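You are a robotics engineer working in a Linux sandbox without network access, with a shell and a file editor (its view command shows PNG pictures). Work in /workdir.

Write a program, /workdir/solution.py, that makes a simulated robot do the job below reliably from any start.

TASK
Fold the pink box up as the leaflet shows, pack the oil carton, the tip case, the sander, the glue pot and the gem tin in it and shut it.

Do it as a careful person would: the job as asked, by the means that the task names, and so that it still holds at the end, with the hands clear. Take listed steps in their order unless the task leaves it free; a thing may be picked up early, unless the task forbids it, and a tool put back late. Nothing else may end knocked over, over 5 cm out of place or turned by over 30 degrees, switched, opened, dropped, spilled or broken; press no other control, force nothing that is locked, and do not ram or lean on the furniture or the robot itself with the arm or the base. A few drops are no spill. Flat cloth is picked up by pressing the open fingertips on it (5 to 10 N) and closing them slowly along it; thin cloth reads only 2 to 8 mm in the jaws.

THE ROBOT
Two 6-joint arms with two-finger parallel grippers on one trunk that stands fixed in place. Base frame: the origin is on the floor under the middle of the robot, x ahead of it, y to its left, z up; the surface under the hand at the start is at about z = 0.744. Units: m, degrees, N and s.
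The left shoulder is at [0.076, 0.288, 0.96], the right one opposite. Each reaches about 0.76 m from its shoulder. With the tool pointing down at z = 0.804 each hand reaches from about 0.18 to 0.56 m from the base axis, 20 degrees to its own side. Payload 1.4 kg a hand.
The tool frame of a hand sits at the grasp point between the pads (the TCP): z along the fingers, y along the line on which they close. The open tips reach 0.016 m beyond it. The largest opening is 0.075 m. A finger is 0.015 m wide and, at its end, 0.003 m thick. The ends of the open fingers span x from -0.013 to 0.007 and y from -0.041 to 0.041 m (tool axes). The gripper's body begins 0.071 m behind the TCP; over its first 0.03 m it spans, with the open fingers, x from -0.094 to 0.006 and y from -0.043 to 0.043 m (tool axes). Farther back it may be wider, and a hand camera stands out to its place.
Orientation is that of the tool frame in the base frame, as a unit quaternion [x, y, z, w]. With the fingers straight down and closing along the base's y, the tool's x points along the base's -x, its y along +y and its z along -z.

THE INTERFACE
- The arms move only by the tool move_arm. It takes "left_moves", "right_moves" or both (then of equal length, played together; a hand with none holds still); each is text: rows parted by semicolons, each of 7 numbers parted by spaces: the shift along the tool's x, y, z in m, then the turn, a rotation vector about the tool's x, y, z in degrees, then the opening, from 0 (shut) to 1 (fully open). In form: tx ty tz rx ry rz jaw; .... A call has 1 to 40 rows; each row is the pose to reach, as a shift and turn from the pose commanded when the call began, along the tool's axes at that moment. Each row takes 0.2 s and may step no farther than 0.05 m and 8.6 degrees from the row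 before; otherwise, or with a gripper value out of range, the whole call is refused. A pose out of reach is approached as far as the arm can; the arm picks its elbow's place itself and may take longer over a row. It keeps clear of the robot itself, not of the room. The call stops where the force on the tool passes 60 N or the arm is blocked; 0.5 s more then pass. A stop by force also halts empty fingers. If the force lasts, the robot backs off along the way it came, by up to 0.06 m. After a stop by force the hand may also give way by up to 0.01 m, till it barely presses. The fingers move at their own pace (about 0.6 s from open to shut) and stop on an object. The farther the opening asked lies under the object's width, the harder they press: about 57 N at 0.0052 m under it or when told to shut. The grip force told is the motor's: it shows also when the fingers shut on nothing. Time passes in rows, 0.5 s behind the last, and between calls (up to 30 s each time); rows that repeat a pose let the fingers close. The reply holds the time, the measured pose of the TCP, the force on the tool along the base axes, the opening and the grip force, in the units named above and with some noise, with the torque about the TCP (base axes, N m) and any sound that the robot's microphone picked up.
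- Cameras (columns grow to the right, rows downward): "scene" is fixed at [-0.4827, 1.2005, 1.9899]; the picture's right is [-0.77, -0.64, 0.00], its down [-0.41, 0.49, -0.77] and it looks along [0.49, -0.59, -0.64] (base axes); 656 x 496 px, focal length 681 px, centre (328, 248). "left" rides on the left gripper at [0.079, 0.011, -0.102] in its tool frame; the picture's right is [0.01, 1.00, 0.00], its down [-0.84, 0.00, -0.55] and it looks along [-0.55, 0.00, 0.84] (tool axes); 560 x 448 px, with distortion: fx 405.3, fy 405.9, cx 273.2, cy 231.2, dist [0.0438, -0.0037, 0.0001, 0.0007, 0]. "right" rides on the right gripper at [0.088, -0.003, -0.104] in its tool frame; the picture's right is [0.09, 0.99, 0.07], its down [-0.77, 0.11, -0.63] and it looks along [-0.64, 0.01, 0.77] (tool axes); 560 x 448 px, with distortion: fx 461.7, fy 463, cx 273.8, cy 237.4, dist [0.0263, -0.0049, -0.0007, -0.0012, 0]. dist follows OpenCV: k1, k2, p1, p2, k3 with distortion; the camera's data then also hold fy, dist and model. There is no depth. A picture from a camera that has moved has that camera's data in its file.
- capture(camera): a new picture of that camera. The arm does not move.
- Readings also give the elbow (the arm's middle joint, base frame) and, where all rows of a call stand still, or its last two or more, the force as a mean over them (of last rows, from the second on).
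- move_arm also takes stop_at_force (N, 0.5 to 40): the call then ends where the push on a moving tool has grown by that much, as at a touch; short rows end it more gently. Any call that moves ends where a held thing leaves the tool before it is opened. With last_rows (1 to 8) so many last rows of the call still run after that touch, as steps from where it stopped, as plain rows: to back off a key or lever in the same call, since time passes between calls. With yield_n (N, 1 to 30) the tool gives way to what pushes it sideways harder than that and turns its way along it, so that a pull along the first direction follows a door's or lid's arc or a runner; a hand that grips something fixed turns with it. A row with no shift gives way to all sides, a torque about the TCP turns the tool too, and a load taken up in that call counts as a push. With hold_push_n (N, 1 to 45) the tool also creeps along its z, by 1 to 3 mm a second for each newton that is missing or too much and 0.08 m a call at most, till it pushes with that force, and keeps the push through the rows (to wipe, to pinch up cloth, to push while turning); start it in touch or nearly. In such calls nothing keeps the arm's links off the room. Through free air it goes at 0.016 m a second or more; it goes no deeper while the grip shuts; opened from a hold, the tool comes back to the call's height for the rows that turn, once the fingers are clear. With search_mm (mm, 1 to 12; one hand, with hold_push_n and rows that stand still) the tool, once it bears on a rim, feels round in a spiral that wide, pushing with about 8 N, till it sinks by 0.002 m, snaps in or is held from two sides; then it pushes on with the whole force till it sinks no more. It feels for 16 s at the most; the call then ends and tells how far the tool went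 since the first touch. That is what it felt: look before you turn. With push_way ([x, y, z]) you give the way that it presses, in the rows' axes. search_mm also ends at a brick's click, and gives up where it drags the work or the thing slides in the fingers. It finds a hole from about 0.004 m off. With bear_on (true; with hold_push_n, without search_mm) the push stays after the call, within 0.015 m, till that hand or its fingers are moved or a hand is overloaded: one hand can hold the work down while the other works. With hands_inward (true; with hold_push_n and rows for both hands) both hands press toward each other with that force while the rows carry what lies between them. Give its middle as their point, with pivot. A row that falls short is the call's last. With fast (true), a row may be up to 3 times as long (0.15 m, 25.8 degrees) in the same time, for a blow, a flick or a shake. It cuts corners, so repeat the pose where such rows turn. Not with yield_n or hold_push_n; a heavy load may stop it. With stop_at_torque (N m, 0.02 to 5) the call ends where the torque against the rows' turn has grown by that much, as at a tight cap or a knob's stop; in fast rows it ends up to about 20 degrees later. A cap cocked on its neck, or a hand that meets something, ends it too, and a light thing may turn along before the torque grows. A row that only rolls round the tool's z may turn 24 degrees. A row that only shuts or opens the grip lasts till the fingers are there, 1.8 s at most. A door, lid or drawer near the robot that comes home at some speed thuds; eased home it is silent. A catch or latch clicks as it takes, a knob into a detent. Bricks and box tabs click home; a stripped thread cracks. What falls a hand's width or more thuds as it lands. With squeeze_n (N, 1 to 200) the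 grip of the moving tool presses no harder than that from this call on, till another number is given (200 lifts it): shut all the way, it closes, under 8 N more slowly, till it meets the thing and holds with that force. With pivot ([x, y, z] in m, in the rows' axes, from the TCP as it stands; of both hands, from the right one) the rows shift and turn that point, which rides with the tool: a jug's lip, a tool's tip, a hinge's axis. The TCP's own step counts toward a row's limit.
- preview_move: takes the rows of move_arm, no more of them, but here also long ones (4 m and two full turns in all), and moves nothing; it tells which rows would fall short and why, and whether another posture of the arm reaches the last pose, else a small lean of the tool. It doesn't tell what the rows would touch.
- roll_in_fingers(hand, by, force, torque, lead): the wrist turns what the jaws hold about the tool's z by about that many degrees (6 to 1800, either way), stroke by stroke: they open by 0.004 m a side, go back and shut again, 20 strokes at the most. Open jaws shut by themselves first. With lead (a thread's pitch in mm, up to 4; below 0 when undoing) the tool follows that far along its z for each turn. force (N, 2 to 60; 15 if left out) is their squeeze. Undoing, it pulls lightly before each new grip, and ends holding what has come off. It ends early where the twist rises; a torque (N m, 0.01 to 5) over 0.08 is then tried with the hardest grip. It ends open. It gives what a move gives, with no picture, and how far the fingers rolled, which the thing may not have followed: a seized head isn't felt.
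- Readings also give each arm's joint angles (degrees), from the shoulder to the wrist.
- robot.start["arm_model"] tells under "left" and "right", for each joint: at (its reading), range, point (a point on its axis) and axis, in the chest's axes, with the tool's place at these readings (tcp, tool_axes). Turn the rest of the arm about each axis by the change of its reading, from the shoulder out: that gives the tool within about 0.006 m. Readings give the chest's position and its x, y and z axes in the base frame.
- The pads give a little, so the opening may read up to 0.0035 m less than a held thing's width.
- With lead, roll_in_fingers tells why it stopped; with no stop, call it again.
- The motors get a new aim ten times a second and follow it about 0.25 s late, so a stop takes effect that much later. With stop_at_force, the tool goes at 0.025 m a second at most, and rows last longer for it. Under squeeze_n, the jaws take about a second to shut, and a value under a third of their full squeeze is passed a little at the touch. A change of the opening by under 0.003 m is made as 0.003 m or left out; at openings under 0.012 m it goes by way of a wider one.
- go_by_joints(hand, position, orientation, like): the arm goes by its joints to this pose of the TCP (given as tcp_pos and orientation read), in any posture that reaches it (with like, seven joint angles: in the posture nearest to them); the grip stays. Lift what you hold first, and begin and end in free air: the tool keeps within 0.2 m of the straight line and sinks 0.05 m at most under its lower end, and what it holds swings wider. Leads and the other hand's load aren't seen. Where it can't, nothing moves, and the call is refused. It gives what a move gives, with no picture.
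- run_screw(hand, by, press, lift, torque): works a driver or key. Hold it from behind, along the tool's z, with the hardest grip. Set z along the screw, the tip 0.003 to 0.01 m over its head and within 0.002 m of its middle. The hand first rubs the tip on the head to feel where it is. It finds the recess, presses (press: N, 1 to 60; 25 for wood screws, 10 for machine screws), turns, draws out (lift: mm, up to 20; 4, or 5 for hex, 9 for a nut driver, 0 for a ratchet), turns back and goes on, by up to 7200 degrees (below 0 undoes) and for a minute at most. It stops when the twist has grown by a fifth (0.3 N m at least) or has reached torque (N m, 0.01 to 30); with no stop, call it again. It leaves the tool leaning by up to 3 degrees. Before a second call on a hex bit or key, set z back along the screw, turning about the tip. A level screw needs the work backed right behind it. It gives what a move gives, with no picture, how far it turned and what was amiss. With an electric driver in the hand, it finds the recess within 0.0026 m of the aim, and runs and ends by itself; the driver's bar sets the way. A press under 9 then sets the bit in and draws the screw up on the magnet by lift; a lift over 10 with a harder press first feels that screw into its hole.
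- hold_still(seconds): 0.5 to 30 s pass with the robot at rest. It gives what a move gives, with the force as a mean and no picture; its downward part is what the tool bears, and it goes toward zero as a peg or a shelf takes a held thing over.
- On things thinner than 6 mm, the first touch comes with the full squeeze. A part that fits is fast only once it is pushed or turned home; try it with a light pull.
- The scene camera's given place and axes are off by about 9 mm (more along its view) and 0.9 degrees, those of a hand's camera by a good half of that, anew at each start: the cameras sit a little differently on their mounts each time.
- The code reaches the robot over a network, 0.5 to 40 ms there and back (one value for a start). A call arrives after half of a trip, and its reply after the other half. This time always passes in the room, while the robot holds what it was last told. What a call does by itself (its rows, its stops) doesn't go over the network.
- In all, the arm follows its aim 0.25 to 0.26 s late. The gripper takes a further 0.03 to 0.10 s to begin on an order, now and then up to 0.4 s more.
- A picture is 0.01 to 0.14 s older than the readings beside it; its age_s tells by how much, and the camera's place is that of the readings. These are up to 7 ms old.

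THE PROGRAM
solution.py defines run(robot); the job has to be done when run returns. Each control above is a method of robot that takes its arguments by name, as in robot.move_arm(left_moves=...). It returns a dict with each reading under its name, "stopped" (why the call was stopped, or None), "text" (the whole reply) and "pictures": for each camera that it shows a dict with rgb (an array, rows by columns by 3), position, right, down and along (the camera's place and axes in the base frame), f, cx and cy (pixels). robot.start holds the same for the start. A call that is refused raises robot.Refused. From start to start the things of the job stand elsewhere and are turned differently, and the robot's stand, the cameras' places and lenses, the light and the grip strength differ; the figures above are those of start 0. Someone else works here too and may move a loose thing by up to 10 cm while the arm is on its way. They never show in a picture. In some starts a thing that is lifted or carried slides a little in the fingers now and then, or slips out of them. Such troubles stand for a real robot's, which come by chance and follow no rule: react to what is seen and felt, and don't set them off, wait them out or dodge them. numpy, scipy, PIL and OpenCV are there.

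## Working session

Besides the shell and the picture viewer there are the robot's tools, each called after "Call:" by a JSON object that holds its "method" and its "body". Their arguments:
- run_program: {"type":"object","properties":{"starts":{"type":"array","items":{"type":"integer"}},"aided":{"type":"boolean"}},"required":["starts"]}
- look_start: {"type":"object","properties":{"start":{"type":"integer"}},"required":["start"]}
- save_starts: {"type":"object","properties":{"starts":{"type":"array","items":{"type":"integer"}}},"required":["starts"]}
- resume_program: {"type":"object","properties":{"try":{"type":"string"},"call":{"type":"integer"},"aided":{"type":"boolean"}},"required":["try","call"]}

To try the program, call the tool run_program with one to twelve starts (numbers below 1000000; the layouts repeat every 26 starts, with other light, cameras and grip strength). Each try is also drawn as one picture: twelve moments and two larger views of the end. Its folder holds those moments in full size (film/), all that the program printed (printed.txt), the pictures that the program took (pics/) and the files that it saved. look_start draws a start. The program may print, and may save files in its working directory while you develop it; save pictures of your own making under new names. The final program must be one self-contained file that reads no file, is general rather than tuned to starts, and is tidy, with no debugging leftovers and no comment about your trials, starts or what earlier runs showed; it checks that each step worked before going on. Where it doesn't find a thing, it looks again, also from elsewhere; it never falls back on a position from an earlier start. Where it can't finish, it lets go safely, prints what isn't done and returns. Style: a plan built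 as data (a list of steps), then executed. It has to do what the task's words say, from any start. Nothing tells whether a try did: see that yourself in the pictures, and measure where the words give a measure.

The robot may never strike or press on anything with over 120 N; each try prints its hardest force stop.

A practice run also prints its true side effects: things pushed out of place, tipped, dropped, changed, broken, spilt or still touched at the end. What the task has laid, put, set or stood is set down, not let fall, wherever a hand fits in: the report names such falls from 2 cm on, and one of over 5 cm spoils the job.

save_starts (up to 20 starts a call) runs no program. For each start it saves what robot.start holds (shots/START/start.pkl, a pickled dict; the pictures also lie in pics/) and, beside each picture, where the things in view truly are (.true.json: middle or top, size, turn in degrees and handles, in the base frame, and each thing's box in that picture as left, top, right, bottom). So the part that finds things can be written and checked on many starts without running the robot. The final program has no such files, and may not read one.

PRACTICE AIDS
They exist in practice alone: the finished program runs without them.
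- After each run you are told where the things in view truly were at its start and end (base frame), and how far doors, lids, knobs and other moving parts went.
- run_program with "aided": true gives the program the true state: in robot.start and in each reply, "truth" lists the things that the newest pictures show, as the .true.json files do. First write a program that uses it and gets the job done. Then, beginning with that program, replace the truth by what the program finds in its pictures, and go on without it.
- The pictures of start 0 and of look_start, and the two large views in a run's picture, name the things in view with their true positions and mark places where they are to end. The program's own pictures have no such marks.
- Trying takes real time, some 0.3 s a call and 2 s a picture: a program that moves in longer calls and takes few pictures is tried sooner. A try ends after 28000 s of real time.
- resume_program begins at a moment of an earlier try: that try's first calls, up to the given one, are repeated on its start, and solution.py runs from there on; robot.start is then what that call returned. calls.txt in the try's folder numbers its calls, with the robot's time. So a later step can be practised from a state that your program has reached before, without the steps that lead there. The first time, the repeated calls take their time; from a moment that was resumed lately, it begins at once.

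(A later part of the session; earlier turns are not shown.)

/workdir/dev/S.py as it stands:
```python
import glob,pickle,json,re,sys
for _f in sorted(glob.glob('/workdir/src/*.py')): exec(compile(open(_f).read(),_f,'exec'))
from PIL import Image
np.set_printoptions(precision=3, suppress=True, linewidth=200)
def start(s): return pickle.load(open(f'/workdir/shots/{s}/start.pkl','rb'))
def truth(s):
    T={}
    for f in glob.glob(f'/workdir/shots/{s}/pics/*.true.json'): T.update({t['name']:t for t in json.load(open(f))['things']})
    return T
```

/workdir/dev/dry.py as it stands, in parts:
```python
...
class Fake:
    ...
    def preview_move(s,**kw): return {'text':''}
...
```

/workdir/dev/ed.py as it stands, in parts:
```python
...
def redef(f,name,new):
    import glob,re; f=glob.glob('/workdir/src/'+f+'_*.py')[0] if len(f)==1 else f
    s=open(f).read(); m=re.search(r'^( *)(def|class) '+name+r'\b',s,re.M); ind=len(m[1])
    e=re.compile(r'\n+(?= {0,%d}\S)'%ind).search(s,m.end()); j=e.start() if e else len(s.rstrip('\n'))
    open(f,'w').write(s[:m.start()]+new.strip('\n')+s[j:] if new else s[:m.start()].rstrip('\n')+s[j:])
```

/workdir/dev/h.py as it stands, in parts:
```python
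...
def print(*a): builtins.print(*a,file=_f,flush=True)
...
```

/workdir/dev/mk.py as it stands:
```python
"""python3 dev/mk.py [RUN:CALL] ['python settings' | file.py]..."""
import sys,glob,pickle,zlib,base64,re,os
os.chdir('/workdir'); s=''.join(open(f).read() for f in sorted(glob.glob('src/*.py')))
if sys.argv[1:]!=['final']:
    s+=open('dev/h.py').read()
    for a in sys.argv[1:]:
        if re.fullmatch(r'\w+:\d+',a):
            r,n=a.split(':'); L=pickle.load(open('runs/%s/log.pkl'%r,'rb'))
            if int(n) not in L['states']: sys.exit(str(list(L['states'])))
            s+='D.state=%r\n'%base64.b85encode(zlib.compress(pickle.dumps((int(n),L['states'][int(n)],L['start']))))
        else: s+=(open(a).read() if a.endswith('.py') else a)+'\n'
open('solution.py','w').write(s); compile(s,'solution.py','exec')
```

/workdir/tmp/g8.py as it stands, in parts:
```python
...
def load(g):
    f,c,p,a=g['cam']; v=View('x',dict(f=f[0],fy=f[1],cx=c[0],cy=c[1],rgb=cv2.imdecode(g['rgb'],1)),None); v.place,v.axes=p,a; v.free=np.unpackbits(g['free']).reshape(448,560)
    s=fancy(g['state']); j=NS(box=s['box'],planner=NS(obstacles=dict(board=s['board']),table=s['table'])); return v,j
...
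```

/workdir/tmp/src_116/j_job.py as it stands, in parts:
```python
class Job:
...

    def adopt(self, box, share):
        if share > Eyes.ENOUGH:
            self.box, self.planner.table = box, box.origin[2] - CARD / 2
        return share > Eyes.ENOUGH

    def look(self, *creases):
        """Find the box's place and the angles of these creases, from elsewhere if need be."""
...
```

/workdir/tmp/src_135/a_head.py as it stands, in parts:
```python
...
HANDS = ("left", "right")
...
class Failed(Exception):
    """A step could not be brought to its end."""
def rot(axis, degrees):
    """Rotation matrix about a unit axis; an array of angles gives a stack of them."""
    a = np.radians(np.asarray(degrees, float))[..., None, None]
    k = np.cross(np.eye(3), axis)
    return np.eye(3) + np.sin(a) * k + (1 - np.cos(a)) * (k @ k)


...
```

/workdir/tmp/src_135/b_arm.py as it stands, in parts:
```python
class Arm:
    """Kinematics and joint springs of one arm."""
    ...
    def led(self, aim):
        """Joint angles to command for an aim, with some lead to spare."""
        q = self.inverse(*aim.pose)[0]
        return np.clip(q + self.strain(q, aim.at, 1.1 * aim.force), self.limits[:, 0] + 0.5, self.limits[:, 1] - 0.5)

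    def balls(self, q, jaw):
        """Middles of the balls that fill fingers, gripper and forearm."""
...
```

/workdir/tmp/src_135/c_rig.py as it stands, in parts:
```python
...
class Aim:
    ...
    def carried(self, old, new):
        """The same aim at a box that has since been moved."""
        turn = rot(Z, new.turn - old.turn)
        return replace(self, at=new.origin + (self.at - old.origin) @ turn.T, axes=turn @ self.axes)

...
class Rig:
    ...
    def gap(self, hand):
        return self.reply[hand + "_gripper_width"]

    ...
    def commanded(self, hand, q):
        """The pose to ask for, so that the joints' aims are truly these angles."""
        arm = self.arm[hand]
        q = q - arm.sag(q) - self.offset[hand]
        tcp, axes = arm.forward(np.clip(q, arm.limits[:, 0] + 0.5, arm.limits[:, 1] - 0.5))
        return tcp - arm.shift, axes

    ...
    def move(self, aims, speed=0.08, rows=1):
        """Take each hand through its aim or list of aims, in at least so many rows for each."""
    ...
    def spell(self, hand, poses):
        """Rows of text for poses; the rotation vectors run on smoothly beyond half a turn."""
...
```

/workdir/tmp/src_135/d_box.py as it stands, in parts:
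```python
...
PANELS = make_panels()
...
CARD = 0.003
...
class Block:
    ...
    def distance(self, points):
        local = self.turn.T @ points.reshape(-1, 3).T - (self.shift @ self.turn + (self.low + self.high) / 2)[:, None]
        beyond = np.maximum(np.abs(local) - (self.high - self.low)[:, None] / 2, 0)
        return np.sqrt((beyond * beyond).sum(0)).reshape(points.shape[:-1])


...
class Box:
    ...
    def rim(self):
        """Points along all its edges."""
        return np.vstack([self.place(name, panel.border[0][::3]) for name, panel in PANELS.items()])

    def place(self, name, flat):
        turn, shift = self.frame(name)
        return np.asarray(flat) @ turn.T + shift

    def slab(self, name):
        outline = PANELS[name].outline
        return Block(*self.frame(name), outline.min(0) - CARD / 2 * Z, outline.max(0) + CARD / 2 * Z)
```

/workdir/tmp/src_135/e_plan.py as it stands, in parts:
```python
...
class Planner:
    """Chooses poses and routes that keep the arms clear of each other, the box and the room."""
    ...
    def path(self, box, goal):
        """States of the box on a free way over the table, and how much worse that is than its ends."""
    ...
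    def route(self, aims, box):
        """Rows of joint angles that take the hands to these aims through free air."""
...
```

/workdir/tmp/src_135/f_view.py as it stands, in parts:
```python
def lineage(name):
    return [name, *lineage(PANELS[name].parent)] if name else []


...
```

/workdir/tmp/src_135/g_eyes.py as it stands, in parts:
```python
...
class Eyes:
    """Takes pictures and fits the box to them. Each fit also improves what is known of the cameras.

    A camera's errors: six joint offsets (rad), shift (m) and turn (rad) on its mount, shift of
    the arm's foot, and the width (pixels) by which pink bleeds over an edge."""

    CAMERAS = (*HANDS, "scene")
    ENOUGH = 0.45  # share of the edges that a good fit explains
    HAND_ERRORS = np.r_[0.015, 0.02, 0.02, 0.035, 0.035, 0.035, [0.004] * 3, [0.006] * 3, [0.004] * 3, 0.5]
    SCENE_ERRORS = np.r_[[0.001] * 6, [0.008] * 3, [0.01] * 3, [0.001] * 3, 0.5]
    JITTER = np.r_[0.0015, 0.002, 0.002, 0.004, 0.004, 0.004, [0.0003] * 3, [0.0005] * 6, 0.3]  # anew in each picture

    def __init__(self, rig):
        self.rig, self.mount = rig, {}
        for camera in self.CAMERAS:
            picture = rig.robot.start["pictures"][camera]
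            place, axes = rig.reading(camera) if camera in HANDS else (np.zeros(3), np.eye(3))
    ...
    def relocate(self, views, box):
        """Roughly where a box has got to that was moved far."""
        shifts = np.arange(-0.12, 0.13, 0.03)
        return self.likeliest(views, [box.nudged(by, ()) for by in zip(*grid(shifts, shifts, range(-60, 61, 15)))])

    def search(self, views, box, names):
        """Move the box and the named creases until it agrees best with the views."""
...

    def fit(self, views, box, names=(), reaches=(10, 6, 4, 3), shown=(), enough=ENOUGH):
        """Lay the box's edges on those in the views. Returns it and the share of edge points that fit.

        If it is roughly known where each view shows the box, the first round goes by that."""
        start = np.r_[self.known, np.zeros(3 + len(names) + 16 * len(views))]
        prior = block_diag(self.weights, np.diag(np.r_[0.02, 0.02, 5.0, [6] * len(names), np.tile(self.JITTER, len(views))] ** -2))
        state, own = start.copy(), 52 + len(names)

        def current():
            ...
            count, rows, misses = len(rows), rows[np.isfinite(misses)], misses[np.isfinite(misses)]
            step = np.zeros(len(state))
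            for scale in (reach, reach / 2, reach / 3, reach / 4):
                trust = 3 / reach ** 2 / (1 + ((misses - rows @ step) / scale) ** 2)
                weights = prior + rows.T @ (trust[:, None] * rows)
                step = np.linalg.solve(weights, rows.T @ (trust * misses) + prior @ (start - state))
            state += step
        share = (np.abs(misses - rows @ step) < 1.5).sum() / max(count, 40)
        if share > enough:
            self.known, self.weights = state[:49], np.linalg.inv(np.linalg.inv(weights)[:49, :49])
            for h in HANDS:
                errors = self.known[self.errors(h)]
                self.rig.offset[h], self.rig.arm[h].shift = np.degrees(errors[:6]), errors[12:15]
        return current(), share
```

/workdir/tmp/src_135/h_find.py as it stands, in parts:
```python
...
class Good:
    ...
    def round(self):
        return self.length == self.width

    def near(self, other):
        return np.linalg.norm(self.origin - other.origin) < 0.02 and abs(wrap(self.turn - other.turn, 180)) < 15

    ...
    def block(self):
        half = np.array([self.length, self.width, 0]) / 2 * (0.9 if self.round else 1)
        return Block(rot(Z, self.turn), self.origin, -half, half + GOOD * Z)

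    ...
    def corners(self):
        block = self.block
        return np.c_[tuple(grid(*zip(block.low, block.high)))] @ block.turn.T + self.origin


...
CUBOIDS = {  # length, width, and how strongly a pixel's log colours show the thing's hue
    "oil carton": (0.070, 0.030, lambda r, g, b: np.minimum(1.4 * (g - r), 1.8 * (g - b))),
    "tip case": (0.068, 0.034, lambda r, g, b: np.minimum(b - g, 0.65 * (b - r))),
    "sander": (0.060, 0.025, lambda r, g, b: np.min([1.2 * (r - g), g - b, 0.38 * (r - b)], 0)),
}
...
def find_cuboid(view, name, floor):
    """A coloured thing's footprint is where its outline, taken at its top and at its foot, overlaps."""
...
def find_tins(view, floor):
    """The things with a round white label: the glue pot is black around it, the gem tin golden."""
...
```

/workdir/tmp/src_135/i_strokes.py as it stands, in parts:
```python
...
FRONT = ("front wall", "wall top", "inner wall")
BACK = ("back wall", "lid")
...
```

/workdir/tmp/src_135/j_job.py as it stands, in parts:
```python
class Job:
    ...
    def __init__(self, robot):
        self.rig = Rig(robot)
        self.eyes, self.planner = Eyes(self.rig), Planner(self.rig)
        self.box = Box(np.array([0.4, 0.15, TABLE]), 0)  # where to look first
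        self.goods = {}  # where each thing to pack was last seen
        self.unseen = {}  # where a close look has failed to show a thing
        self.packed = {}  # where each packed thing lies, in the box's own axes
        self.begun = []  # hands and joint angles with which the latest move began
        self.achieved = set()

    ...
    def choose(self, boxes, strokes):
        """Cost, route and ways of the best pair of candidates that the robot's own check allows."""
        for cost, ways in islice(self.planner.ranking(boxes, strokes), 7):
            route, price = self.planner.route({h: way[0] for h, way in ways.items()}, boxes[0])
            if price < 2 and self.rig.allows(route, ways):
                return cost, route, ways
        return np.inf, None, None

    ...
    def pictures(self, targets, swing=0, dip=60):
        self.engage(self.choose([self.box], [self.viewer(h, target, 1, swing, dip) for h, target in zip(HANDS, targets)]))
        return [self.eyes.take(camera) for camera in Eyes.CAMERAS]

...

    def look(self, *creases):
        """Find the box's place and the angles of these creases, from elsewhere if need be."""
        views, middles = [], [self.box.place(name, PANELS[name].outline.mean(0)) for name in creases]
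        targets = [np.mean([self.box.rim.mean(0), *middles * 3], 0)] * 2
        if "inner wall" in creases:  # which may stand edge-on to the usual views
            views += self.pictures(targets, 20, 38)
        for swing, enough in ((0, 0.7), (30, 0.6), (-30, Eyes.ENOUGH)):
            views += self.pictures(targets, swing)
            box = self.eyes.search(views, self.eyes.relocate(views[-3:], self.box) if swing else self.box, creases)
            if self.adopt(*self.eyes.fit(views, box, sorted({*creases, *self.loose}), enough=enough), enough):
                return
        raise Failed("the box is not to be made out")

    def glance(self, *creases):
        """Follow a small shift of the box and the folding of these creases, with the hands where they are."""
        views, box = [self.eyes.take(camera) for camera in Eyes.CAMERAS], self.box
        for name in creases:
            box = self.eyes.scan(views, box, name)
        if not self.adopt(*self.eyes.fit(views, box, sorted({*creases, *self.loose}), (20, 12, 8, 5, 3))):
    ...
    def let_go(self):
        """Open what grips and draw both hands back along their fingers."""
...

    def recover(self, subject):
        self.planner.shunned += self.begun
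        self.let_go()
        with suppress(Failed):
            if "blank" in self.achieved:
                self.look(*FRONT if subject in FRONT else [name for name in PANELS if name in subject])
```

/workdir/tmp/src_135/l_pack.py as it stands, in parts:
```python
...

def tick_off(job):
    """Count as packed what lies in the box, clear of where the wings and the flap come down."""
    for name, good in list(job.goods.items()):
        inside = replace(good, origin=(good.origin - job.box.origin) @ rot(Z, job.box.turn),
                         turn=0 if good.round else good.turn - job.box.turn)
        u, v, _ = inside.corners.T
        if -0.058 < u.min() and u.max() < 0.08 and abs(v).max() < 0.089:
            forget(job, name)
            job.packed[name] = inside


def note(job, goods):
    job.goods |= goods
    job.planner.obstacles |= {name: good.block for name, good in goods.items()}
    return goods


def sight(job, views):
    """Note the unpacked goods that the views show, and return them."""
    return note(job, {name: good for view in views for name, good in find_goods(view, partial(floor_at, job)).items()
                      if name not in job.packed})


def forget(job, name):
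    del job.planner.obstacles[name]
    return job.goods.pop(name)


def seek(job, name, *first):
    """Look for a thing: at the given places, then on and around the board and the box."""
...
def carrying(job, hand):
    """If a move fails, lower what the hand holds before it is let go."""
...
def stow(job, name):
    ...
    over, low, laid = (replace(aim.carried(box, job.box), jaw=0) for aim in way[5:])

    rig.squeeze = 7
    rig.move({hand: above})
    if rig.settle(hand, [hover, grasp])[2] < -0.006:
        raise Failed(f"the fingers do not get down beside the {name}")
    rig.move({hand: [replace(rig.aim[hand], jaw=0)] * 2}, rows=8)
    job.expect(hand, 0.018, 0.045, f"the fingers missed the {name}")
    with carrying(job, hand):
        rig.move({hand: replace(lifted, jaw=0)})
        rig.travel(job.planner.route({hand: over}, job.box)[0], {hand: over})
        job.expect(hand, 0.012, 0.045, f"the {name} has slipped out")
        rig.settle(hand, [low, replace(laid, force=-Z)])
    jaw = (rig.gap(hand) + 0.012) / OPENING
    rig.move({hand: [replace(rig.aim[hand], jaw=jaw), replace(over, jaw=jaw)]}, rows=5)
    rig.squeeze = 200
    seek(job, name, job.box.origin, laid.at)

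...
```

```bash
cd /workdir && grep -n "^48[3-7]\b" runs/135_start48/calls.txt | cut -c1-400; cat > tmp/p2.py <<'E'
import sys; sys.argv=['x']
exec(open('/workdir/dev/V.py').read())
rows=pickle.load(open('/workdir/tmp/prev.pkl','rb'))
P=pickle.load(open('/workdir/runs/135_start48/log.pkl','rb')); arms={h:Arm(P['start'],h) for h in HANDS}
okb,badb,okg,badg=[],[],[],[]
for f,n,Q,bad in rows:
    B={h:arms[h].balls(Q[h],0.5) for h in HANDS}
    first=min([int(b[1]) for b in bad],default=999)-1
    g=Planner.gap(B['left'],B['right'])
    okg+=list(g[:first])
    for h in HANDS:
        d=np.array([bl.distance(B[h])-Arm.RADII for bl in Planner.BODY]); c=d.min((0,2))
        okb+=list(c[:first])
        for b in bad:
            if b[0]==h and int(b[1])-1==first:
                if 'body' in b[2]: badb.append((c[first],h,*np.unravel_index(d[:,first].argmin(),d[:,first].shape),Q[h][first].round(),first))
                if 'other' in b[2]: badg.append(g[first])
bins=np.r_[-1,np.arange(-0.02,0.07,0.005),1]
print((bins*1000).round())
print('body ok',np.histogram(okb,bins)[0]); print('body bad',np.histogram([b[0] for b in badb],bins)[0])
print('gap ok',np.histogram(okg,bins)[0]); print('gap bad',np.histogram(badg,bins)[0])
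for b in sorted(badb,key=lambda b:-b[0])[:14]: print(b)
E
python3 tmp/p2.py
```

```text
483:483 743.5 s capture
484:484 746.8 s move_arm
485:485 750.2 s move_arm
486:486 750.9 s go_by_joints
487:487 751.7 s go_by_joints
[-1000.   -20.   -15.   -10.    -5.     0.     5.    10.    15.    20.    25.    30.    35.    40.    45.    50.    55.    60.    65.  1000.]
body ok [     0      0      1      1     52    130    304    395    827   1021   1453   1769   2086   2424   3121   4220   5117   6256 163759]
body bad [ 0  0  0  0 10 17 22 27 25 30 27 22 18  9  3  1  4  0  0]
gap ok [    0     1     0    10    23    34   102   215   405   717  1237  1823  2288  2674  3379  3677  4155  4383 71345]
gap bad [ 1  0  0  2  0 12 28 35 48 65 42 25 18 17  7  8  2  6 14]
(np.float64(0.05922290938094516), 'left', np.int64(2), np.int64(40), array([ 27.,  33., 148., -23.,  85.,  26.]), 17)
(np.float64(0.058781723855052544), 'right', np.int64(0), np.int64(37), array([54., 54., 99., 36., 96., 83.]), 17)
(np.float64(0.058781723855052544), 'right', np.int64(0), np.int64(37), array([54., 54., 99., 36., 96., 83.]), 17)
(np.float64(0.057487045186425216), 'right', np.int64(0), np.int64(37), array([ 53.,  53., 101.,  35.,  96.,  82.]), 17)
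(np.float64(0.054726137948625485), 'right', np.int64(0), np.int64(37), array([ 49.,  51., 111.,  25.,  91.,  79.]), 17)
(np.float64(0.04895360459708504), 'left', np.int64(0), np.int64(37), array([  9.,  36., 148., -10.,  80.,  11.]), 17)
(np.float64(0.0487695610021545), 'right', np.int64(1), np.int64(45), array([ 57.,  53., 100.,  19.,  97.,  54.]), 17)
(np.float64(0.045096106666573516), 'right', np.int64(0), np.int64(31), array([ 42.,  26., 147., -12.,  53., -44.]), 17)
(np.float64(0.04452449490668607), 'left', np.int64(0), np.int64(26), array([ 42.,   7., 150.,   8.,  78., -40.]), 15)
(np.float64(0.04341330288686829), 'left', np.int64(0), np.int64(26), array([ 58.,  18., 130.,  12.,  85., -22.]), 15)
(np.float64(0.04224500521668924), 'right', np.int64(0), np.int64(31), array([ 41.,  19., 146.,   1.,  62., -52.]), 17)
(np.float64(0.04224288139098696), 'left', np.int64(0), np.int64(26), array([ 55.,  13., 141.,  -3.,  80., -23.]), 15)
(np.float64(0.04184370830945627), 'right', np.int64(0), np.int64(27), array([ 57.,  19., 136.,  -4.,  76., -22.]), 15)
(np.float64(0.04056182404250851), 'left', np.int64(0), np.int64(26), array([ 55.,  16., 137.,   8.,  83., -24.]), 15)
```

```bash
cd /workdir && for f in $(grep -l "out of reach" runs/1[0-3]*/log.txt); do echo "--- $f"; grep -B3 -A2 '!!.*out of reach' $f | cut -c1-130; done; grep -l . runs/1[0-3]*/log.txt | wc -l
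```

```text
--- runs/123_start42/log.txt
  .stand right -,5.1,5.3,4.8,-,-,-,4.9,-,-,-,-,-,-,-,-,-,4.9,-,-,5.3,4.8,-,- rej2 14s
  glance v148 0.73 (510,145,-22) d -6,5,3,0.2 LS=86/90 IW=29/-1
  !! 635 stopped in row 3 (right hand): the held thing left the tool; the commanded pose is now the measured one
  !! 638 right hand out of reach, approached as far as the arm can: row 1 (row 1: the arm would meet the other arm; sho
front wall: a pose was out of reach
  look v151 0.86 (520,141,-19) d -7,5,3,0.1 RFE=69/84 FW=25/26 WT=91/70 IW=88/-1
--- runs/123_start45/log.txt
  shift to 400,200 -30
  look v70 0.86 (401,201,-29) d -12,-2,-3,-0.5 
  .stand right -,-,-,-,2.8,-,-,-,1.0,0.3,0.0,0.6,-,0.0,0.0,1.0,0.3,2.5,0.3 rej2 12s
  !! 210 left hand out of reach, approached as far as the arm can: row 9 (row 9: the arm would meet the other arm; shor
right front ear: a pose was out of reach
  !! 216 right hand out of reach, approached as far as the arm can: row 1 (row 1: the arm would meet the other arm; sho
  look v73 0.86 (401,200,-29) d -12,-3,-3,-0.3 
 > roll_tab #225
--- runs/126_start42/log.txt
    441 r -74,-20,19 e-10,7,16 g34.1 FW=59 WT=30
    443 r -73,-20,21 e-16,7,13 g34.1 FW=52
    445 l 10,99,22 e9,1,3 g2.2 LS=84 FW=56 WT=24
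  !! 446 left hand out of reach, approached as far as the arm can: row 1 (row 1: the arm can't take that pose from this
front wall: a pose was out of reach
    452 l 22,98,26 e-1,0,-0 g29.7 r -84,-7,38 e-0,-0,-0 g52.1 FW=53 WT=17 IW=2
--- runs/134_start39/log.txt
== right front ear #179 t259 cpu0
 > roll_tab #179
  .stand right 4.7,0.2 rej2 3s
  !! 185 left hand out of reach, approached as far as the arm can: row 4 (row 4: the arm would meet the other arm; shor
right front ear: a pose was out of reach
  !! 191 right hand out of reach, approached as far as the arm can: row 2 (row 2: the arm would meet the other arm; sho
  look v3 0.89 (402,179,-20) d -3,-6,-1,-0.7 LS=84/85 RS=95/95 LFE=-9/-9 RFE=93/94 LBE=-9/? RBE=-6/-5
 > roll_tab #201
--- runs/135_start29/log.txt
  look v139 0.85 (499,133,-27) d 4,-2,-1,-0.6 WT=41/51 IW=76/66
 > front_draft #403
  .stand right 1.6,0.3 rej0 0s
  !! 407 left hand out of reach, approached as far as the arm can: row 5 (row 5: the arm would meet the other arm; shor
front wall: a pose was out of reach
  look v145 0.86 (498,133,-26) d 3,-2,-1,-0.5 LS=87/87 RBE=91/92 WT=58/51 IW=58/66
--- runs/135_start48/log.txt
 > crease_lid #477
  .stand left 0.5,- rej0 0s
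  glance v154 0.81 (372,212,39) d 3,-2,-0,0.1 RBE=89/92 BW=43/44
  !! 485 left hand out of reach, approached as far as the arm can: row 13 (row 13: the arm would meet the robot's body;
back wall: a pose was out of reach
  look v157 0.63 (337,228,52) d 6,3,-0,-0.1 LBE=89/92 BW=55/? LID=34/40
74
```

```bash
cd /workdir && cat dev/ed.py && sed -n 1,32p src/k_fold.py && cat src/m_shut.py && grep -n "^FRONT\|^BACK\|^LOCKED" src/*.py; grep -h "survey v" runs/135_*/log.txt | cut -c1-30 | tr '\n' ' '
```

```text
def sub(f,a,b):
    import glob; f=glob.glob('/workdir/src/'+f+'_*.py')[0] if len(f)==1 else f
    s=open(f).read(); assert s.count(a)==1,(f,a,s.count(a)); open(f,'w').write(s.replace(a,b))
def redef(f,name,new):
    import glob,re; f=glob.glob('/workdir/src/'+f+'_*.py')[0] if len(f)==1 else f
    s=open(f).read(); m=re.search(r'^( *)(def|class) '+name+r'\b',s,re.M); ind=len(m[1])
    e=re.compile(r'\n+(?= {0,%d}\S)'%ind).search(s,m.end()); j=e.start() if e else len(s.rstrip('\n'))
    open(f,'w').write(s[:m.start()]+new.strip('\n')+s[j:] if new else s[:m.start()].rstrip('\n')+s[j:])


MIDDLE = [(u, v, 0) for u in (-40, 0, 40) for v in (-60, -30, 0, 30, 60)]  # places to pin the floor


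def survey(job, _):
    """Find the blank and what stands around it, and learn the cameras' errors from its outline."""
    eyes, planner = job.eyes, job.planner
    eyes.level.clear()
    views = [eyes.take("scene")]
    planner.obstacles |= find_leaflet(views, TABLE) or {}
    for swing, x in ((-20, 0.42), (-60, 0.5)):
        views += job.pictures([(x, 0.15, TABLE), (x, -0.2, TABLE)], swing, 65)
    score, blank = find_blank(views)
    if score < 0.5:
        raise Failed("no blank in sight")
    job.box = blank
    for shots in (((0, 60), (35, 75), (-35, 75)), ((45, 50), (-45, 50))):
        close = [view for shot in shots for view in job.pictures([job.box.origin] * 2, *shot)]
        eyes.learn_levels(close, job.box, (50, 25))
        blank, shown = face_blank(close, job.box)
        if not job.adopt(*eyes.fit(close, blank, (), (30, 30, 20, 12, 8, 5, 3, 3), shown)):
            raise Failed("the blank's outline is unclear")
        eyes.learn_levels(close, job.box)
        views += close
    for hand in HANDS:
        eyes.see_fingertips(hand, [view for view in views if view.camera == hand])
    job.look()
    for view in views:
        eyes.seat(view, eyes.known[eyes.errors(view.camera)])
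        eyes.tint(view)
    board, leaflet = find_board(views, planner.table), find_leaflet(views[::3][:3], planner.table)


SHUT = {"back wall": 88, "lid": 92, "flap": 88}


def on_lid(opening, along, above=0, push=(0, 0), gap=45, slant=30):
    """The inner fingertip on the lid, at a distance from its crease; the outer one hangs before the flap."""
    back, down = rot(Z, -opening)[:2, 0], -rot(Z, -opening)[:2, 1]
    return Row((153.2, 48.3) - along * back - (above + 1.5) * down, slant - opening, gap, push @ np.array([back, down]), 1)


def tuck_draft(box, hand):
    """One hand swings the lid over and then backs the box up. The other stops the box from sliding,
    then takes the lid over and tucks the flap in."""
    def swing(angles, push=0, off=4, along=25):
        place, normal = riding(angles, [48.3, along], off)
        return Row(place, max(42, 124 - sum(angles)), 0, push * normal)

    def stop(place, push=0):
        return Row(place, 42, 0, (push, 0))

    wall, lid, flap = (box.angles[name] for name in (*BACK, "flap"))
    over, ajar = swing((90, 76), 1.5, along=80), min(180 - wall - lid, 21)
    moments = [  # back wall, lid and flap; the hand behind; the hand in front
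        ((wall, lid, flap), swing((wall, lid), off=40, along=50), stop((-45, 75))),
        ((wall, lid, flap), swing((wall, lid), off=15, along=35), stop((-15, 25))),
        ((wall, lid, flap), swing((wall, lid), along=30), stop((-4, 25))),
        ((65, 47, flap), swing((65, 47), 2), stop((-4, 25), 1)),
        ((80, 53, flap), swing((80, 53), 3.5), stop((-4, 25), 1.5)),
        ((90, 66, flap), swing((90, 64), 5.5), stop((-4, 25), 1.5)),
        ((90, 72, flap), swing((90, 79), 2.5, along=80), stop((-4, 22), 2)),
        ((90, 70, flap), over, stop((-40, 60))),
        ((90, 70, flap), over, on_lid(23, 150, 45, slant=40)),
        ((90, 70, flap), over, on_lid(23, 126, 20, slant=35)),
        ((90, 70, flap), over, on_lid(ajar, 126)),
        ((86, 72, flap), swing((90, 76), off=30, along=65), on_lid(ajar, 126)),
        ((86, 72, flap), stop((-28, 80)), on_lid(ajar, 126)),
        ((86, 72, flap), stop((-32, 36)), on_lid(ajar, 126)),
        ((86, 72, flap), stop((-7, 36)), on_lid(ajar, 126)),
        ((86, 72, flap), stop((-7, 36)), on_lid(ajar, 115)),
        ((86, 72, 90), stop((-7, 36), 2.5), on_lid(ajar, 105, 0, (3.5, 0))),
        ((86, 72, 108), stop((-7, 36), 4), on_lid(ajar, 98, 1, (5, 0))),
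        ((86, 84, 105), stop((-7, 36), 4), on_lid(10.5, 98, 1, (5, 0.5))),
        ((86, 84, 95), stop((-7, 36), 1), on_lid(10.5, 98, 0, (1.5, 1), 49, 13)),
        ((86, 84, 95), stop((-7, 36)), on_lid(9, 98, 0, (0, 1), 75, 8)),
        ((86, 90, 92), stop((-17, 36)), on_lid(1.5, 98, 0, (0, 1), 75, 2)),
        ((86, 90, 92), stop((-45, 75)), on_lid(3, 110, 60, gap=75, slant=20)),
    ]
    states, behind, before = zip(*moments)
    return [box.folded(dict(zip((*BACK, "flap"), state))) for state in states], [
        across(hand, box, "front wall", before, (*FRONT, *FRONT_EARS, "lid", "flap"), range(-30, 31, 10)),
        across(OTHER[hand], box, "back wall", behind, (*BACK, "left back ear", "right back ear"), range(-60, 61, 15), (-20, 0, 20))]


def bear_down(rig, hand, aims, least, most):
    """Go to these aims; the hand presses harder and harder until it has come down to its own. Returns the push."""
    for push in range(max(least, 0), most + 1):
        rig.move({**aims, hand: replace(aims[hand], force=aims[hand].force - push * Z)}, 0.04, 3)
        if rig.where(hand)[2] < aims[hand].at[2] + 0.0005:
            break
    return push


def set_lid(job, hand, flush):
    """Ease the lid down and hold it there while its creases set. The flap's friction then keeps it shut."""
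    bear_down(job.rig, hand, {hand: flush.shifted(0)}, 1, 11)
    for _ in range(2):
        job.rig.wait(30)
    job.rig.move({hand: flush.shifted(0.01 * Z)}, rows=8)


def tuck_lid(job):
    hand, before, behind = job.engage(job.stand(tuck_draft, (0.37, 0.11, 70)))
    rig, other, push = job.rig, OTHER[hand], 0
    rig.move({hand: before[:7], other: behind[:7]}, 0.06, 4)
    rig.wait(30)  # fresh creases spring so hard that they would push the box away
    along = job.box.folded({"back wall": 90, "lid": 76}).frame("lid")[0][:, 0]
    stuck = along * np.clip((rig.where(other) - behind[6].at) @ along, -0.04, 0)  # a finger that doesn't slide would drag the box
    behind[6:11] = [replace(aim, at=aim.at + stuck) for aim in behind[6:11]]
    rig.move({hand: before[6:-5], other: behind[6:-5]}, 0.06, 4)
    for front, back in zip(before[-5:-2], behind[-5:-2]):
        push = bear_down(rig, hand, {hand: front, other: back}, push - 1, 4)
    rig.move({other: behind[-2]})
    set_lid(job, hand, before[-2])
    rig.move({hand: before[-1], other: behind[-1]})


def shut_lid(job, _):
    def opening():
        return 180 - sum(job.box.angles[crease] for crease in BACK)

    if opening() > 13:
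        tuck_lid(job)
    else:
        shut = job.box.folded(SHUT)
        hand, way, _ = job.engage(job.cheapest(
            ([shut] * 3, [pinning(h, shut, 3, 0, [(250, 0, 0)], "lid"), job.viewer(OTHER[h], shut.origin, 3)]) for h in HANDS))
        set_lid(job, hand, way[2].shifted(0.003 * Z))
        job.rig.move({hand: way[0]})
    job.box = job.box.folded(SHUT)
    job.look(*BACK)
    if opening() > 25:
        job.box = job.box.folded({"back wall": 50, "lid": 50, "flap": 55})
        job.look(*BACK, "flap")
    return opening() < 4
src/i_strokes.py:5:FRONT = ("front wall", "wall top", "inner wall")
src/i_strokes.py:6:BACK = ("back wall", "lid")
src/i_strokes.py:7:FRONT_EARS = ("left front ear", "right front ear")
src/i_strokes.py:9:LOCKED = FRONT + FRONT_EARS + SIDES
  survey v16 0.80 (388,140,-6)   survey v22 0.77 (387,139,-6)   survey v16 0.79 (436,187,-8)   survey v22 0.79 (436,186,-8)   survey v16 0.85 (451,114,7)    survey v22 0.84 (451,114,6)    survey v16 0.75 (391,175,7)    survey v22 0.78 (393,175,7)    survey v16 0.78 (404,53,-2)    survey v22 0.81 (404,52,-2)    survey v16 0.89 (482,217,0)    survey v22 0.87 (483,218,0)    survey v16 0.82 (445,200,8)    survey v22 0.83 (445,200,8)    survey v16 0.80 (382,179,-11   survey v22 0.79 (382,178,-11   survey v16 0.80 (442,77,-5)    survey v22 0.81 (441,77,-5)    survey v16 0.81 (413,48,-42)   survey v22 0.85 (413,48,-42) 
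```

```bash
cd /workdir && python3 - <<'E'
import sys; sys.path.insert(0,'dev'); from ed import *
sub('g','''    ENOUGH = 0.45  # share of the edges that a good fit explains
''','''    ENOUGH, SURE = 0.45, 0.6  # shares of the edges that a usable and a good fit explain
''')
sub('g',', shown=(), enough=ENOUGH):',', shown=()):')
sub('g','if share > enough:','if share > self.SURE:')
redef('j','adopt','''
    def adopt(self, box, share):
        if share > Eyes.ENOUGH:
            self.box, self.planner.table = box, box.origin[2] - CARD / 2
        return share > Eyes.ENOUGH
''')
redef('j','look','''
    def look(self, *creases):
        """Find the box's place and the angles of these creases, from elsewhere if need be."""
        best = 0
        for swing, wanted in ((0, 0.7), (30, Eyes.SURE), (-30, Eyes.ENOUGH)):
            middles = [self.box.place(name, PANELS[name].outline.mean(0)) for name in creases]
            targets, views = [np.mean([self.box.rim.mean(0), *middles * 3], 0)] * 2, []
            if "inner wall" in creases:  # which may stand edge-on to the usual views
                views += self.pictures(targets, 20 - swing, 38)
            views += self.pictures(targets, swing)
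            box = self.eyes.search(views, self.eyes.relocate(views[-3:], self.box) if swing else self.box, creases)
            box, share = self.eyes.fit(views, box, sorted({*creases, *self.loose}))
            if share > best - 0.05 and self.adopt(box, share):
                best = max(best, share)
            if best > wanted:
                return
        raise Failed("the box is not to be made out")
''')
redef('j','recover','''
    def recover(self, subject):
        """Let go, and see what has become of the box before the hands go elsewhere."""
        self.planner.shunned += self.begun
        self.let_go()
        creases = [name for name in PANELS if name in subject]
        for chain in (FRONT, BACK):
            if any(chain[0] in lineage(name) for name in creases):
                creases = dict.fromkeys((*chain, *creases))
        for see in (self.glance, self.look) if "blank" in self.achieved else ():
            with suppress(Failed):
                see(*creases)
''')
redef('c','allows','''
    def allows(self, route, ways, spare=0.0):
        """Whether the robot's own check lets the arms take this route and then these ways, with room to spare to its body."""
        moves = {}
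        for h, way in ways.items():
            q = [*route[np.unique(np.linspace(1, len(route) - 1, 40 - len(way)).astype(int)), HANDS.index(h)],
                 *(self.arm[h].led(replace(aim, at=aim.at - spare * X)) for aim in way)]
            moves[h + "_moves"] = self.spell(h, [(*self.commanded(h, row), way[0].jaw) for row in q])
        try:
            return "fall short" not in self.robot.preview_move(**moves)["text"]
        except self.robot.Refused:
            return False
''')
sub('j','if price < 2 and self.rig.allows(route, ways):','if price < 2 and all(self.rig.allows(route, ways, spare) for spare in (0.005, 0)):')
E
grep -n "def lineage" -A6 src/d_box.py; grep -n "allows" src/*.py dev/*.py | head; sed -n 1,199p src/h_find.py | grep -n "class Good" -A125
```

```text
src/c_rig.py:152:    def allows(self, route, ways, spare=0.0):
src/j_job.py:23:        """Cost, route and ways of the best pair of candidates that the robot's own check allows."""
src/j_job.py:26:            if price < 2 and all(self.rig.allows(route, ways, spare) for spare in (0.005, 0)):
dev/e30.py:15:            if pr>1 or not b.allows(r,{h:[a]}): continue
dev/x2.py:60:        if p<2 and b.allows(r,ways):
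110:class Good:
111-    """A thing to pack: the middle of its underside, the heading of its length, its length and its width."""
112-
113-    origin: np.ndarray
114-    turn: float
115-    length: float
116-    width: float
117-
118-    @property
119-    def round(self):
120-        return self.length == self.width
121-
122-    def near(self, other):
123-        return np.linalg.norm(self.origin - other.origin) < 0.02 and abs(wrap(self.turn - other.turn, 180)) < 15
124-
125-    @property
126-    def block(self):
127-        half = np.array([self.length, self.width, 0]) / 2 * (0.9 if self.round else 1)
128-        return Block(rot(Z, self.turn), self.origin, -half, half + GOOD * Z)
129-
130-    @property
131-    def corners(self):
132-        block = self.block
133-        return np.c_[tuple(grid(*zip(block.low, block.high)))] @ block.turn.T + self.origin
134-
135-
136-BOARD, GOOD = 0.007, 0.017  # heights of the board and of the goods
137-CUBOIDS = {  # length, width, and how strongly a pixel's log colours show the thing's hue
138-    "oil carton": (0.070, 0.030, lambda r, g, b: np.minimum(1.4 * (g - r), 1.8 * (g - b))),
139-    "tip case": (0.068, 0.034, lambda r, g, b: np.minimum(b - g, 0.65 * (b - r))),
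140-    "sander": (0.060, 0.025, lambda r, g, b: np.min([1.2 * (r - g), g - b, 0.38 * (r - b)], 0)),
141-}
142-
143-
144-def patches(image, levels):
145-    """Hulls of a picture's patches that lie above each of these levels."""
146-    image = cv2.morphologyEx(image, cv2.MORPH_CLOSE, np.ones((3, 3)))
147-    for level in levels:
148-        for contour in cv2.findContours(np.uint8(image > level), cv2.RETR_LIST, cv2.CHAIN_APPROX_SIMPLE)[0]:
149-            if cv2.contourArea(contour, True) < -300:
150-                yield cv2.convexHull(contour)[:, 0]
151-
152-
153-def find_cuboid(view, name, floor):
154-    """A coloured thing's footprint is where its outline, taken at its top and at its foot, overlaps."""
155-    length, width, hue = CUBOIDS[name]
156-    logs = view.logs + 5 * np.maximum(view.logs - np.log(255), 0)  # a clipped colour is brighter than it reads
157-    shade, found = hue(*logs.transpose(2, 0, 1)) * view.free, []
158-    for hull in patches(shade, np.geomspace(0.04, 0.6, 24)):
159-        height = floor(view.on_level(hull.mean(0), TABLE + GOOD))
160-        area, common = cv2.intersectConvexConvex(*(np.float32(view.on_level(hull, z)[:, :2] * 1000)
161-                                                   for z in (height + GOOD, height)))
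162-        if area < 500:
163-            continue
164-        a, b, c, _ = cv2.boxPoints(cv2.minAreaRect(common)) / 1000
165-        short, long = sorted((b - a, c - b), key=np.linalg.norm)
166-        good = Good(np.r_[(a + c) / 2, height], heading(long), np.linalg.norm(long), np.linalg.norm(short))
167-        if abs(good.length - length) < 0.013 and abs(good.width - width) < 0.01:
168-            drawn = cv2.fillConvexPoly(np.zeros_like(view.free), cv2.convexHull(np.int32(view.pixels(good.corners).round())), 1)
169-            rim, around = drawn > cv2.erode(drawn, np.ones((5, 5))), cv2.dilate(drawn, np.ones((7, 7))) > drawn
170-            ranks = np.array([10, 15, 20, 30, 45, 60, 80])
171-            contrast = np.mean(np.percentile(shade[rim], ranks) - np.percentile(shade[around], 100 - ranks))
172-            if contrast > 0.085 and view.free[around].mean() > 0.8:
173-                found.append((contrast, good))
174-    return [(name, good) for _, good in sorted(found, key=lambda pair: pair[0])]
175-
176-
177-def find_tins(view, floor):
178-    """The things with a round white label: the glue pot is black around it, the gem tin golden."""
179-    ring, found = rot(Z, np.arange(0, 360, 10))[:, :, 0], []
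180-    for hull in patches(view.logs.min(2) * view.free, np.arange(4.5, 5.5, 0.08)):
181-        height = floor(view.on_level(hull.mean(0), TABLE + GOOD))
182-        label = np.float32(view.on_level(hull, height + GOOD)[:, :2] * 1000)
183-        middle, radius = cv2.minEnclosingCircle(label)
184-        roundness, at = cv2.contourArea(label) / (np.pi * radius ** 2), np.r_[np.divide(middle, 1000), height]
185-        if roundness > 0.87 and 11 < radius < 18:
186-            rings = view.pixels(at + GOOD * Z + ring * (radius + np.array([-4, 0, 1, 2, 3]))[:, None, None] / 1000)
187-            green, blue = (view.sample(view.logs[..., k], rings, 1) for k in (1, 2))
188-            green, blue = green[1:] - np.median(green[0]), blue[1:] - np.median(blue[0])
189-            golden, dark = np.percentile((green - blue)[:3].max(0), 60), -np.median(green.min(0))
190-            if golden + dark > 0.4:
191-                found.append((roundness, "gem tin" if golden > 0.14 * dark else "glue pot", Good(at, 0, 0.035, 0.035)))
192-    found.sort(key=lambda entry: entry[0])
193-    return [(name, good) for k, (_, name, good) in enumerate(found)
194-            if all(np.linalg.norm(good.origin - better.origin) > 0.02 for *_, better in found[k + 1:])]
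195-
196-
197-def find_goods(view, floor):
198-    """The best sighting of each thing; floor gives the height on which a thing lies at a place."""
199-    return dict(sum((find_cuboid(view, name, floor) for name in CUBOIDS), find_tins(view, floor)))
```

```bash
cd /workdir && python3 - <<'E'
import sys; sys.path.insert(0,'dev'); from ed import *
redef('h','find_goods','''
def find_goods(view, floor):
    """Names and sightings of things, the best last; floor gives the height on which a thing lies at a place."""
    return sum((find_cuboid(view, name, floor) for name in CUBOIDS), find_tins(view, floor))
''')
redef('l','sight','''
def sight(job, views):
    """Note the unpacked goods that the views show, and return them."""
    def possible(name, good):
        inside = (good.origin - job.box.origin) @ rot(Z, job.box.turn)
        if name in job.packed or any(other.block.distance(inside) < 0.001 for other in job.packed.values()):
            return False
        return name in job.carried or job.box.slab("floor").distance(good.origin) > 0.01

    return note(job, {name: good for view in views for name, good in find_goods(view, partial(floor_at, job))
                      if possible(name, good)})
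''')
sub('l','''    with carrying(job, hand):
        rig.move({hand: replace(lifted''','''    job.carried.add(name)
    with carrying(job, hand):
        rig.move({hand: replace(lifted''')
sub('j','''        self.packed = {}''','''        self.carried = set()  # things that a hand has held, and that may so be in the box
        self.packed = {}''')
E
grep -n "class Block" -A22 src/d_box.py; grep -n "find_goods" src/*.py dev/*.py | cut -c1-120; python3 dev/mk.py ''
```

```text
75:class Block:
76-    """A cuboid, given by a frame and two opposite corners in it."""
77-
78-    turn: np.ndarray
79-    shift: np.ndarray
80-    low: np.ndarray
81-    high: np.ndarray
82-
83-    def distance(self, points):
84-        local = self.turn.T @ points.reshape(-1, 3).T - (self.shift @ self.turn + (self.low + self.high) / 2)[:, None]
85-        beyond = np.maximum(np.abs(local) - (self.high - self.low)[:, None] / 2, 0)
86-        return np.sqrt((beyond * beyond).sum(0)).reshape(points.shape[:-1])
87-
88-
89-@dataclass
90-class Box:
91-    """Where the box lies (middle of its floor, heading of the lid) and how far each crease is folded."""
92-
93-    origin: np.ndarray
94-    turn: float
95-    angles: dict = field(default_factory=lambda: dict.fromkeys(PANELS, 0.0))
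96-
97-    def folded(self, angles):
src/h_find.py:197:def find_goods(view, floor):
src/l_pack.py:46:    return note(job, {name: good for view in views for name, good in find_goods(view, partial(floor_at,
```

```bash
cd /workdir && python3 - <<'E'
import sys; sys.path.insert(0,'dev'); from ed import *
redef('l','tick_off','''
def in_box_axes(job, good):
    return replace(good, origin=(good.origin - job.box.origin) @ rot(Z, job.box.turn),
                   turn=0 if good.round else good.turn - job.box.turn)


def tick_off(job):
    """Count as packed what lies in the box, clear of where the wings and the flap come down."""
    for name, good in list(job.goods.items()):
        u, v, _ = in_box_axes(job, good).corners.T
        if -0.058 < u.min() and u.max() < 0.08 and abs(v).max() < 0.089:
            job.packed[name] = in_box_axes(job, forget(job, name))
''')
redef('l','sight','''
def sight(job, views):
    """Note the unpacked goods that the views show, and return them. On the pink floor, hues can deceive."""
    def possible(name, good):
        if name in job.packed or any(other.near(in_box_axes(job, good)) for other in job.packed.values()):
            return False
        return name in job.carried or job.box.slab("floor").distance(good.origin) > 0.01

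    return note(job, {name: good for view in views for name, good in find_goods(view, partial(floor_at, job))
                      if possible(name, good)})
''')
E
python3 dev/mk.py ''; cat dev/mk.py; timeout 500 python3 dev/dry.py 22 2>&1 | tail -5 | cut -c1-200
```

```text
"""python3 dev/mk.py [RUN:CALL] ['python settings' | file.py]..."""
import sys,glob,pickle,zlib,base64,re,os
os.chdir('/workdir'); s=''.join(open(f).read() for f in sorted(glob.glob('src/*.py')))
if sys.argv[1:]!=['final']:
    s+=open('dev/h.py').read()
    for a in sys.argv[1:]:
        if re.fullmatch(r'\w+:\d+',a):
            r,n=a.split(':'); L=pickle.load(open('runs/%s/log.pkl'%r,'rb'))
            if int(n) not in L['states']: sys.exit(str(list(L['states'])))
            s+='D.state=%r\n'%base64.b85encode(zlib.compress(pickle.dumps((int(n),L['states'][int(n)],L['start']))))
        else: s+=(open(a).read() if a.endswith('.py') else a)+'\n'
open('solution.py','w').write(s); compile(s,'solution.py','exec')
22 |LSARS r0.3 l0.0 l0.0 r0.5 |RFE [44,20,10 l0.0] r0.0 r0.3 |RBE l0.2 l0.9 |LFE l0.1 [50,20,10 l0.0] l0.5 |LBE l0.3 l0.5 |FW r0.2 [46,20,10 l0.1] r1.0 |BW [38,22,40 l0.1] l3.0 l0.7 |LW [48,22,30 l0.1
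```

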